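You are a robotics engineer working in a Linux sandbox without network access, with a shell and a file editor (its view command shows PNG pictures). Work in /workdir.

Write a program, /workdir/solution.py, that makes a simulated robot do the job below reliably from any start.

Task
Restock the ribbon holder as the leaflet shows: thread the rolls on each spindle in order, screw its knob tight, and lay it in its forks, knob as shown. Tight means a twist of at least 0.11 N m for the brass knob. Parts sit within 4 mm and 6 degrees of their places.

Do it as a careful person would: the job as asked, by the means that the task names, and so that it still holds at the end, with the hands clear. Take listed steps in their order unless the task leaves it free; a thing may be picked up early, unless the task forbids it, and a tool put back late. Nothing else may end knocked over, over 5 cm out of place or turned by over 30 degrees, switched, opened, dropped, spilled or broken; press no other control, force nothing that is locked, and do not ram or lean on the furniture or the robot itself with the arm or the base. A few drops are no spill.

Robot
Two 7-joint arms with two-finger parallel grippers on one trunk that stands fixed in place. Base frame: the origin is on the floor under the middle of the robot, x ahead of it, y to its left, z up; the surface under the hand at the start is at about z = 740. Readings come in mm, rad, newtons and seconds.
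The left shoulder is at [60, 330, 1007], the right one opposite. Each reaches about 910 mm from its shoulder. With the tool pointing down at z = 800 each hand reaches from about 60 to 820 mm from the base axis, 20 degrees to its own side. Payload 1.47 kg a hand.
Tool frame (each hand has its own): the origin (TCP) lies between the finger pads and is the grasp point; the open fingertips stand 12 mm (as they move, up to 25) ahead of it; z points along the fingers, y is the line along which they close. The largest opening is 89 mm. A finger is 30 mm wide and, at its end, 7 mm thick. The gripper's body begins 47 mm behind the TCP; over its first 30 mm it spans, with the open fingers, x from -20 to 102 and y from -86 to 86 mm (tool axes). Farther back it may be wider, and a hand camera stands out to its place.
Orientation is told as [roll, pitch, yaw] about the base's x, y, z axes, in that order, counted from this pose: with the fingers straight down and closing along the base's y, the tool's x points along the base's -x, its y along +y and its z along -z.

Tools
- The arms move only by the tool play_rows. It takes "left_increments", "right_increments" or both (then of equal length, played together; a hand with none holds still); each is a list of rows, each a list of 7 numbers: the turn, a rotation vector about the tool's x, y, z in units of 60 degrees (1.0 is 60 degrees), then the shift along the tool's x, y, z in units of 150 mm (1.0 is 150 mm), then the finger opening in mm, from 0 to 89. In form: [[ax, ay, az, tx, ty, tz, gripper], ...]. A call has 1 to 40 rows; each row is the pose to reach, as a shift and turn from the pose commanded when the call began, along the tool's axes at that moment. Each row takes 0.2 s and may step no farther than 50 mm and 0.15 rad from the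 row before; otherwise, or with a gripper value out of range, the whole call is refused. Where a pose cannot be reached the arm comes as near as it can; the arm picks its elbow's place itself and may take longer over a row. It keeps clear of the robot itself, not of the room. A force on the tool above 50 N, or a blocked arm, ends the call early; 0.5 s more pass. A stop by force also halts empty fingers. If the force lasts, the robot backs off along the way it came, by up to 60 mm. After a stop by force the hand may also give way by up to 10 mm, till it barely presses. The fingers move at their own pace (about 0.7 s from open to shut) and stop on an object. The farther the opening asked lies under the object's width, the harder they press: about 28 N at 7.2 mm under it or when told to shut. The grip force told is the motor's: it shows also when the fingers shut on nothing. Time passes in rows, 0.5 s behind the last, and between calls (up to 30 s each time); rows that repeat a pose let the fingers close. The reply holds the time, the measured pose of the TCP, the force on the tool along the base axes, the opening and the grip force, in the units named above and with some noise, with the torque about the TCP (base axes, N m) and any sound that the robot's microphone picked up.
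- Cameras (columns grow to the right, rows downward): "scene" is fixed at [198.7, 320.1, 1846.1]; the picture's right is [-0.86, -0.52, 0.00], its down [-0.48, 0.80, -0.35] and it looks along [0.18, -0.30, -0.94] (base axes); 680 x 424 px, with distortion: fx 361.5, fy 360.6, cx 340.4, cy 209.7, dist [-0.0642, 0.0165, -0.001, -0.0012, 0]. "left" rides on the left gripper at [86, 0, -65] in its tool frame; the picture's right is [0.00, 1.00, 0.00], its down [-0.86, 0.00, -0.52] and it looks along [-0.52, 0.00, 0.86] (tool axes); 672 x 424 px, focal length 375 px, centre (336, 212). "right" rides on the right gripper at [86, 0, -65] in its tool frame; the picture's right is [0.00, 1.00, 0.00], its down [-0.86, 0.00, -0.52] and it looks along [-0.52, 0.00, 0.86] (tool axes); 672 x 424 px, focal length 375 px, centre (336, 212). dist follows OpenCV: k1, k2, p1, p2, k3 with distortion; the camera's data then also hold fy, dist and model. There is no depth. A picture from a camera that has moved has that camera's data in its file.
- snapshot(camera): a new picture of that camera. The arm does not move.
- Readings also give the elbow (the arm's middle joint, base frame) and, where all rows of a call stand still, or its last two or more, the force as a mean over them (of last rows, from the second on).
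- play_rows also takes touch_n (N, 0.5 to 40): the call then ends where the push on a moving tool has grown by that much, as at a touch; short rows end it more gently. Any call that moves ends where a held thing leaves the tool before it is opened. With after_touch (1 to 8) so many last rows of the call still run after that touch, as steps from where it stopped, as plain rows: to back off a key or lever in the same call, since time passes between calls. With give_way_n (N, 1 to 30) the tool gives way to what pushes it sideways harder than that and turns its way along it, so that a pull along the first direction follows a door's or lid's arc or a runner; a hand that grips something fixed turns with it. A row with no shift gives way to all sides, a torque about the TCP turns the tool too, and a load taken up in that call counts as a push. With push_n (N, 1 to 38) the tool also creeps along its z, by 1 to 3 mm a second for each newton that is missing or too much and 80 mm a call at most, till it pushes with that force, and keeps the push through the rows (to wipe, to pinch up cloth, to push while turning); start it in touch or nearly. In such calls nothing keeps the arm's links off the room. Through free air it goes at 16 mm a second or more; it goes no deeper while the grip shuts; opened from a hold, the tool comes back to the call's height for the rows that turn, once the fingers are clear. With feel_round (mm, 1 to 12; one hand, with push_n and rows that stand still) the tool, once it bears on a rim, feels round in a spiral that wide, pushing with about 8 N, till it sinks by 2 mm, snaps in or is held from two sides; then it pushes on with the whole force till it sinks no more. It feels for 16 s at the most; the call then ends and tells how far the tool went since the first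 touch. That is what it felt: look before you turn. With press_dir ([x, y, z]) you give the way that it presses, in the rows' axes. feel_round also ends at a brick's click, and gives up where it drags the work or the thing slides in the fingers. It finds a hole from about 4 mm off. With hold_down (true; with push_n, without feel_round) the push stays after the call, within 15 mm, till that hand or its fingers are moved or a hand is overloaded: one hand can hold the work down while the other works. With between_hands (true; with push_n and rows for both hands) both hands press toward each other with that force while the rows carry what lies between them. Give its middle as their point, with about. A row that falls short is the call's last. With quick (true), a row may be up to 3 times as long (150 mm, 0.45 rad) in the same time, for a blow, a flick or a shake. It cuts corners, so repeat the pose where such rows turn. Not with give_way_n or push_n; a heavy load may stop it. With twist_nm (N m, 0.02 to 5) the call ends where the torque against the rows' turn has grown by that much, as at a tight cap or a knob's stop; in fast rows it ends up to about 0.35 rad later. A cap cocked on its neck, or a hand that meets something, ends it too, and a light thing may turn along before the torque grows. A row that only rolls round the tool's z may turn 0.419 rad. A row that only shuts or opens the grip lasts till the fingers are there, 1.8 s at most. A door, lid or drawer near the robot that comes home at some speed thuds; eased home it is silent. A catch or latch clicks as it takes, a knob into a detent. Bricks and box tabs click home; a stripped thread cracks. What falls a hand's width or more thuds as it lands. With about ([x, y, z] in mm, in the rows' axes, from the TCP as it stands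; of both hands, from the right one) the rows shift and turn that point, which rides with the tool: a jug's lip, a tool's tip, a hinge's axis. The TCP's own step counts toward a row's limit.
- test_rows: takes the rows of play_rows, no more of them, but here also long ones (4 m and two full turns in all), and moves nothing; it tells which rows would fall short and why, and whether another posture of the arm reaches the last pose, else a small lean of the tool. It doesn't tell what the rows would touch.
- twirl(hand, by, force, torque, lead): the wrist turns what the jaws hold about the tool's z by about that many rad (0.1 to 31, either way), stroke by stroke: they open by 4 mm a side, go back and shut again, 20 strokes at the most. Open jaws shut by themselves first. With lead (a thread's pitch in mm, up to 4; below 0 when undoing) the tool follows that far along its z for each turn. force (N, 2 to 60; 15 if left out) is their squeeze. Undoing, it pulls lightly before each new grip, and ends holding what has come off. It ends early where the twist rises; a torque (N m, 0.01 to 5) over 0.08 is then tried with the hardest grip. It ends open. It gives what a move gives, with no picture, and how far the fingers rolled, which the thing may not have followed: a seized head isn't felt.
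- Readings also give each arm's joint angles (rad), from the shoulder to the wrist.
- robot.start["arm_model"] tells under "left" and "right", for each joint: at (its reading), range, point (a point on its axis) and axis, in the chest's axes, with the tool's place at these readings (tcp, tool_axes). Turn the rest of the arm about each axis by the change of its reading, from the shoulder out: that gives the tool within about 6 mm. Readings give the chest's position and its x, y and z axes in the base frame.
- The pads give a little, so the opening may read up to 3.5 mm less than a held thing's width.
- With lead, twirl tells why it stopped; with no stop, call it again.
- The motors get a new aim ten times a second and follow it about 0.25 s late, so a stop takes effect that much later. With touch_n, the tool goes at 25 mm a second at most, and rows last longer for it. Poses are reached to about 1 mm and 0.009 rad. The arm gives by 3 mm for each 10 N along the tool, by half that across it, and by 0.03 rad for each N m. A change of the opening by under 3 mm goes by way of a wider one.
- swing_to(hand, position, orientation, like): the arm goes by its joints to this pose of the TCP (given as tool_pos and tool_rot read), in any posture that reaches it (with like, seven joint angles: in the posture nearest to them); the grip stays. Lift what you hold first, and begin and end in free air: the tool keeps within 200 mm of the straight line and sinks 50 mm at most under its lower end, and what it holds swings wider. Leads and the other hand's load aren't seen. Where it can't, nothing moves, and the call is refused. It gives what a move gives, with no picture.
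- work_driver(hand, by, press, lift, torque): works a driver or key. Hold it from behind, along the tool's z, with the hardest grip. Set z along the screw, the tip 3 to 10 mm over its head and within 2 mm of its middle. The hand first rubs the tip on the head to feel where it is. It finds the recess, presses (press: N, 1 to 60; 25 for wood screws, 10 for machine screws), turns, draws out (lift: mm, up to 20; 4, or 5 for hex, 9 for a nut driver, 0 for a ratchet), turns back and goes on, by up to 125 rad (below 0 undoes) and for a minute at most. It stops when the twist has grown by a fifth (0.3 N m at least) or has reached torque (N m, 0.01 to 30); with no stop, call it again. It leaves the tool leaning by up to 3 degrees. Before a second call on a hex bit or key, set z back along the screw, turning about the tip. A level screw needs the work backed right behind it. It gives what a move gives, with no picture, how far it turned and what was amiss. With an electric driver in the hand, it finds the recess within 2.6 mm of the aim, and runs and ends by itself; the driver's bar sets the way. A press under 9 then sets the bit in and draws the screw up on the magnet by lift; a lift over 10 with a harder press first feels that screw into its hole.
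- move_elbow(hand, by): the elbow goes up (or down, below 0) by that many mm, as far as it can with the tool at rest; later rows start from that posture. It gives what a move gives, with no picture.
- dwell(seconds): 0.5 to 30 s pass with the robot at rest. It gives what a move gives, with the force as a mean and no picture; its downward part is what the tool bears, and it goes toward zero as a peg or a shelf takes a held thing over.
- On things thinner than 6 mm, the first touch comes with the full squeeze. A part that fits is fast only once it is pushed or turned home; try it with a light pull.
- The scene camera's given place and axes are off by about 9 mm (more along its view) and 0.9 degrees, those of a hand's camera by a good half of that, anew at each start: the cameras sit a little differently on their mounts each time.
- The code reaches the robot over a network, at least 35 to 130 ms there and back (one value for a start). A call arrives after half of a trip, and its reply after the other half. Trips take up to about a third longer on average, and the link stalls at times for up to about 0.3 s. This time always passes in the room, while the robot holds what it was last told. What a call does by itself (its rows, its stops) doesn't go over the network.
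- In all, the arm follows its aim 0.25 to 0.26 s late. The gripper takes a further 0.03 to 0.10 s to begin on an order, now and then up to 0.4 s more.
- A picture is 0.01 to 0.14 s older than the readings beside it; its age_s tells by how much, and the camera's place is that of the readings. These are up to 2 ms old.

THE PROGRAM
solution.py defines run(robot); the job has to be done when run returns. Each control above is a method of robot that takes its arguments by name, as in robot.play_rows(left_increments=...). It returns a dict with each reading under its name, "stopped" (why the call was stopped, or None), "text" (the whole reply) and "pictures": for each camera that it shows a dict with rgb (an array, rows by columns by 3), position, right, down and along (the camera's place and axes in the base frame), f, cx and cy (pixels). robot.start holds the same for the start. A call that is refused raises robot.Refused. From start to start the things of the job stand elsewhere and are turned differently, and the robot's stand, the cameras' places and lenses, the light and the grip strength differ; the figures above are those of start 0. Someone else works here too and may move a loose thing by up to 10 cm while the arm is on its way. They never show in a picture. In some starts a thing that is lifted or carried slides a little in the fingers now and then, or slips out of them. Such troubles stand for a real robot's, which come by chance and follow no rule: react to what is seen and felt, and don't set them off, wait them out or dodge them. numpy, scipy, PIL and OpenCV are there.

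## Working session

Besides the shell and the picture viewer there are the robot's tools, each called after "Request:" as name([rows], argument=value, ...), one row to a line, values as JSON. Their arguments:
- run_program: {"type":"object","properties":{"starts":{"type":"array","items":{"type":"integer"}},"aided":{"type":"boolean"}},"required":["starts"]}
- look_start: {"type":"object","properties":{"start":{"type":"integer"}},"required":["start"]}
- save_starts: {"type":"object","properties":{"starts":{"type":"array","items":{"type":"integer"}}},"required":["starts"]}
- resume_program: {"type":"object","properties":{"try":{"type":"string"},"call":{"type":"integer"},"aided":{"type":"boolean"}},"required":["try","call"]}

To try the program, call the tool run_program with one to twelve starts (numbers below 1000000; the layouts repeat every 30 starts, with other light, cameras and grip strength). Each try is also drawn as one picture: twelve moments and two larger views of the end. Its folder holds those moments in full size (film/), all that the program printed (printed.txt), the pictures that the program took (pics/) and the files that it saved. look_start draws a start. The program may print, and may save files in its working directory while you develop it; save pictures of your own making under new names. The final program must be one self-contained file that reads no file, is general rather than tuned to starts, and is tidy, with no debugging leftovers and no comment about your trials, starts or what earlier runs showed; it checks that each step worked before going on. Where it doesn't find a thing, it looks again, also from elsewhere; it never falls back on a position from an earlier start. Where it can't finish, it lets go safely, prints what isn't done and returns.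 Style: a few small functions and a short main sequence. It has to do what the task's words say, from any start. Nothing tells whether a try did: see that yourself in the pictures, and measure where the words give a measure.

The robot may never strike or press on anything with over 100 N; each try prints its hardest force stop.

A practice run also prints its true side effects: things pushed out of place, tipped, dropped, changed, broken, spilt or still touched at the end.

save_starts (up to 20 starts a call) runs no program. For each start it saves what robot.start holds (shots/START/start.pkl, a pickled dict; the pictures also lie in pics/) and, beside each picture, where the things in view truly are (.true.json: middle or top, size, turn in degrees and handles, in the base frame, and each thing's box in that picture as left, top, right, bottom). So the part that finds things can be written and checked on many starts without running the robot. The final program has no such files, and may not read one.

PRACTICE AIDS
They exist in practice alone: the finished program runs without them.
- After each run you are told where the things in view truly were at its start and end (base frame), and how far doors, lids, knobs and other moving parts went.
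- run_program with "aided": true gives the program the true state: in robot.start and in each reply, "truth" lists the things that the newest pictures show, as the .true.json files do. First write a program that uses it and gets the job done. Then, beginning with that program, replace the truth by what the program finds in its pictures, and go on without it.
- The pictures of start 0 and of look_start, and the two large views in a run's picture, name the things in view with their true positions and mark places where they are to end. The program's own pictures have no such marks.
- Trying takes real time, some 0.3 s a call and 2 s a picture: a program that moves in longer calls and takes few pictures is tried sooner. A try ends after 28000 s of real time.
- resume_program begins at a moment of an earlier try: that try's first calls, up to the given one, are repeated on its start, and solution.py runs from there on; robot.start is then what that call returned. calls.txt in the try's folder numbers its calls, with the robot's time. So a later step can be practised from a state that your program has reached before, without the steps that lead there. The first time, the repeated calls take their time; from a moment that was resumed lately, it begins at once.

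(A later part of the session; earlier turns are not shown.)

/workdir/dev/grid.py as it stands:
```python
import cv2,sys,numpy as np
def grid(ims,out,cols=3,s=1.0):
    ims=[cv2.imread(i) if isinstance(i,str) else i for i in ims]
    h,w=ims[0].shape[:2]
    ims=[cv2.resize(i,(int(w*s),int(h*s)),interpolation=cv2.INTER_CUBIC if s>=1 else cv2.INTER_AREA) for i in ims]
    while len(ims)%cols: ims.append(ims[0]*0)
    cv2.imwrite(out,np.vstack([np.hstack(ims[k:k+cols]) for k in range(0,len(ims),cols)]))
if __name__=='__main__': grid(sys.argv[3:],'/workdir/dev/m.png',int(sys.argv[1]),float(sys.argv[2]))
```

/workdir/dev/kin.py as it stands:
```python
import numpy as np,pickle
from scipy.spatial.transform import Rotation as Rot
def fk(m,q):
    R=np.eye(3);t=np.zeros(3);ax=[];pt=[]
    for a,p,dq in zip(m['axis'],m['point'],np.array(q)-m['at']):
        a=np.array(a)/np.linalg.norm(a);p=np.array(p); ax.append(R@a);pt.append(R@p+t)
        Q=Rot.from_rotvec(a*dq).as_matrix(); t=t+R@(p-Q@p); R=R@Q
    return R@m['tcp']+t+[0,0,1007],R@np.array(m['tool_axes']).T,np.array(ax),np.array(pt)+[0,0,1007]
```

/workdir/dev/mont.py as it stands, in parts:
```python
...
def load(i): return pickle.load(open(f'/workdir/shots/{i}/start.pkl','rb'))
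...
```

Request:
resume_program(try="013_start13", call=72, aided=true)

```text
start 13: the program ran to its end; ended at 313 s after 21 calls; force stops 0; side effects: ribbon roll12 is still touched; ribbon roll13 is still touched; ribbon roll14 is still touched; picture: runs/014_start13/film.png
truly, at the start (base frame, mm): silver spindle middle [484.0, 178.0, 831.0], turned 168.0 degrees; narrow ribbon roll middle [583.0, 483.0, 750.0], turned 142.0 degrees; narrow ribbon roll middle [710.0, 400.0, 750.0], turned -95.0 degrees; narrow ribbon roll middle [717.0, 240.0, 750.0], turned 178.0 degrees; narrow ribbon roll middle [510.0, 370.0, 750.0], turned -31.0 degrees; narrow ribbon roll middle [687.0, 312.0, 750.0], turned 0.0 degrees; narrow ribbon roll middle [578.0, 243.0, 750.0], turned -165.0 degrees; narrow ribbon roll middle [471.0, 90.0, 750.0], turned 52.0 degrees; silver spindle middle [570.0, 15.0, 835.0], turned -90.0 degrees; wide ribbon roll middle [708.0, -172.0, 754.0], turned 43.0 degrees; wide ribbon roll middle [483.0, -162.0, 754.0], turned 4.0 degrees; wide ribbon roll middle [726.0, -278.0, 754.0], turned -95.0 degrees; wide ribbon roll middle [591.0, -295.0, 754.0], turned 36.0 degrees; wide ribbon roll middle [583.0, -112.0, 754.0], turned 22.0 degrees; brass knob middle [792.0, 299.0, 756.0], turned -143.0 degrees; brass knob middle [477.0, -67.0, 756.0], turned 24.0 degrees
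truly, at the end (base frame, mm): silver spindle middle [484.0, 178.0, 831.0], turned 168.0 degrees; narrow ribbon roll middle [583.0, 483.0, 750.0], turned 142.0 degrees; narrow ribbon roll middle [710.0, 400.0, 750.0], turned -95.0 degrees; narrow ribbon roll middle [717.0, 240.0, 750.0], turned 178.0 degrees; narrow ribbon roll middle [510.0, 370.0, 750.0], turned -31.0 degrees; narrow ribbon roll middle [687.0, 312.0, 750.0], turned 0.0 degrees; narrow ribbon roll middle [578.0, 243.0, 750.0], turned -165.0 degrees; narrow ribbon roll middle [471.0, 90.0, 750.0], turned 52.0 degrees; silver spindle middle [758.0, 86.0, 880.0], turned -179.0 degrees; wide ribbon roll middle [758.0, 135.0, 879.0], turned 1.0 degrees; wide ribbon roll middle [759.0, 19.0, 878.0], turned 1.0 degrees; wide ribbon roll middle [758.0, 103.0, 882.0], turned -180.0 degrees; wide ribbon roll middle [758.0, 75.0, 881.0], turned 0.0 degrees; wide ribbon roll middle [758.0, 47.0, 881.0], turned 1.0 degrees; brass knob middle [792.0, 299.0, 756.0], turned -143.0 degrees; brass knob middle [759.0, -11.0, 879.0], turned 1.0 degrees
3.7] gap 57.3 27.7
[0.17, -0.05, -3.8] [0.0, 0.01, -0.03]
turn t 303.8 r [680.0, 71.4, 1006.2] err [ 0.   1.4 -0.3] [ 3. -1.  3.] F [0.4, -0.2, -3.7] gap 57.3 27.2
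over t 306.1 r [756.8, 75.0, 884.4] err [-2.2  5.   1. ] [ 3. -3.  1.] F [0.0, 0.1, -3.5] gap 57.3 27.8
dwell t 308.6 r [756.9, 75.1, 884.1]  F [-0.5, 0.1, -3.0] gap 57.3 28.1
[0.06, 0.02, -3.88] [-0.05, 0.03, -0.01]
look t 313.2 l [559.2, 260.2, 949.9] err [-0.8  0.2 -0.1] [ 4.  6. -1.] F [0.1, 0.3, -0.1] gap 89.0 0.1
   TRUE {'name': 'silver spindle', 'centre': [484.0, 178.0, 831.0], 'yaw': 168.0, 'tilt': 0, 'foot_top_z': [740.0, 923.0]}
   TRUE {'name': 'narrow ribbon roll', 'centre': [583.0, 483.0, 750.0], 'yaw': 142.0, 'tilt': 0, 'foot_top_z': [740.0, 760.0]}
   TRUE {'name': 'narrow ribbon roll', 'centre': [710.0, 400.0, 750.0], 'yaw': -95.0, 'tilt': 0, 'foot_top_z': [740.0, 760.0]}
   TRUE {'name': 'narrow ribbon roll', 'centre': [717.0, 240.0, 750.0], 'yaw': 178.0, 'tilt': 0, 'foot_top_z': [740.0, 760.0]}
   TRUE {'name': 'narrow ribbon roll', 'centre': [510.0, 370.0, 750.0], 'yaw': -31.0, 'tilt': 0, 'foot_top_z': [740.0, 760.0]}
   TRUE {'name': 'narrow ribbon roll', 'centre': [687.0, 312.0, 750.0], 'yaw': 0.0, 'tilt': 0, 'foot_top_z': [740.0, 760.0]}
   TRUE {'name': 'narrow ribbon roll', 'centre': [578.0, 243.0, 750.0], 'yaw': -165.0, 'tilt': 0, 'foot_top_z': [740.0, 760.0]}
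   TRUE {'name': 'narrow ribbon roll', 'centre': [471.0, 90.0, 750.0], 'yaw': 52.0, 'tilt': 0, 'foot_top_z': [740.0, 760.0]}
   TRUE {'name': 'silver spindle', 'centre': [758.0, 86.0, 880.0], 'yaw': -179.0, 'tilt': 91, 'foot_top_z': [854.0, 907.0]}
   TRUE {'name': 'wide ribbon roll', 'centre': [758.0, 135.0, 879.0], 'yaw': 1.0, 'tilt': 91, 'foot_top_z': [842.0, 917.0]}
   TRUE {'name': 'wide ribbon roll', 'centre': [759.0, 19.0, 878.0], 'yaw': 1.0, 'tilt': 91, 'foot_top_z': [837.0, 919.0]}
   TRUE {'name': 'wide ribbon roll', 'centre': [758.0, 103.0, 882.0], 'yaw': -180.0, 'tilt': 90, 'foot_top_z': [845.0, 918.0]}
   TRUE {'name': 'wide ribbon roll', 'centre': [758.0, 75.0, 881.0], 'yaw': 0.0, 'tilt': 90, 'foot_top_z': [841.0, 922.0]}
   TRUE {'name': 'wide ribbon roll', 'centre': [758.0, 47.0, 881.0], 'yaw': 1.0, 'tilt': 90, 'foot_top_z': [841.0, 921.0]}
   TRUE {'name': 'brass knob', 'centre': [792.0, 299.0, 756.0], 'yaw': -143.0, 'tilt': 0, 'foot_top_z': [740.0, 773.0]}
   TRUE {'name': 'brass knob', 'centre': [759.0, -11.0, 879.0], 'yaw': 1.0, 'tilt': 91, 'foot_top_z': [857.0, 902.0]}
real 144.08518862724304
```

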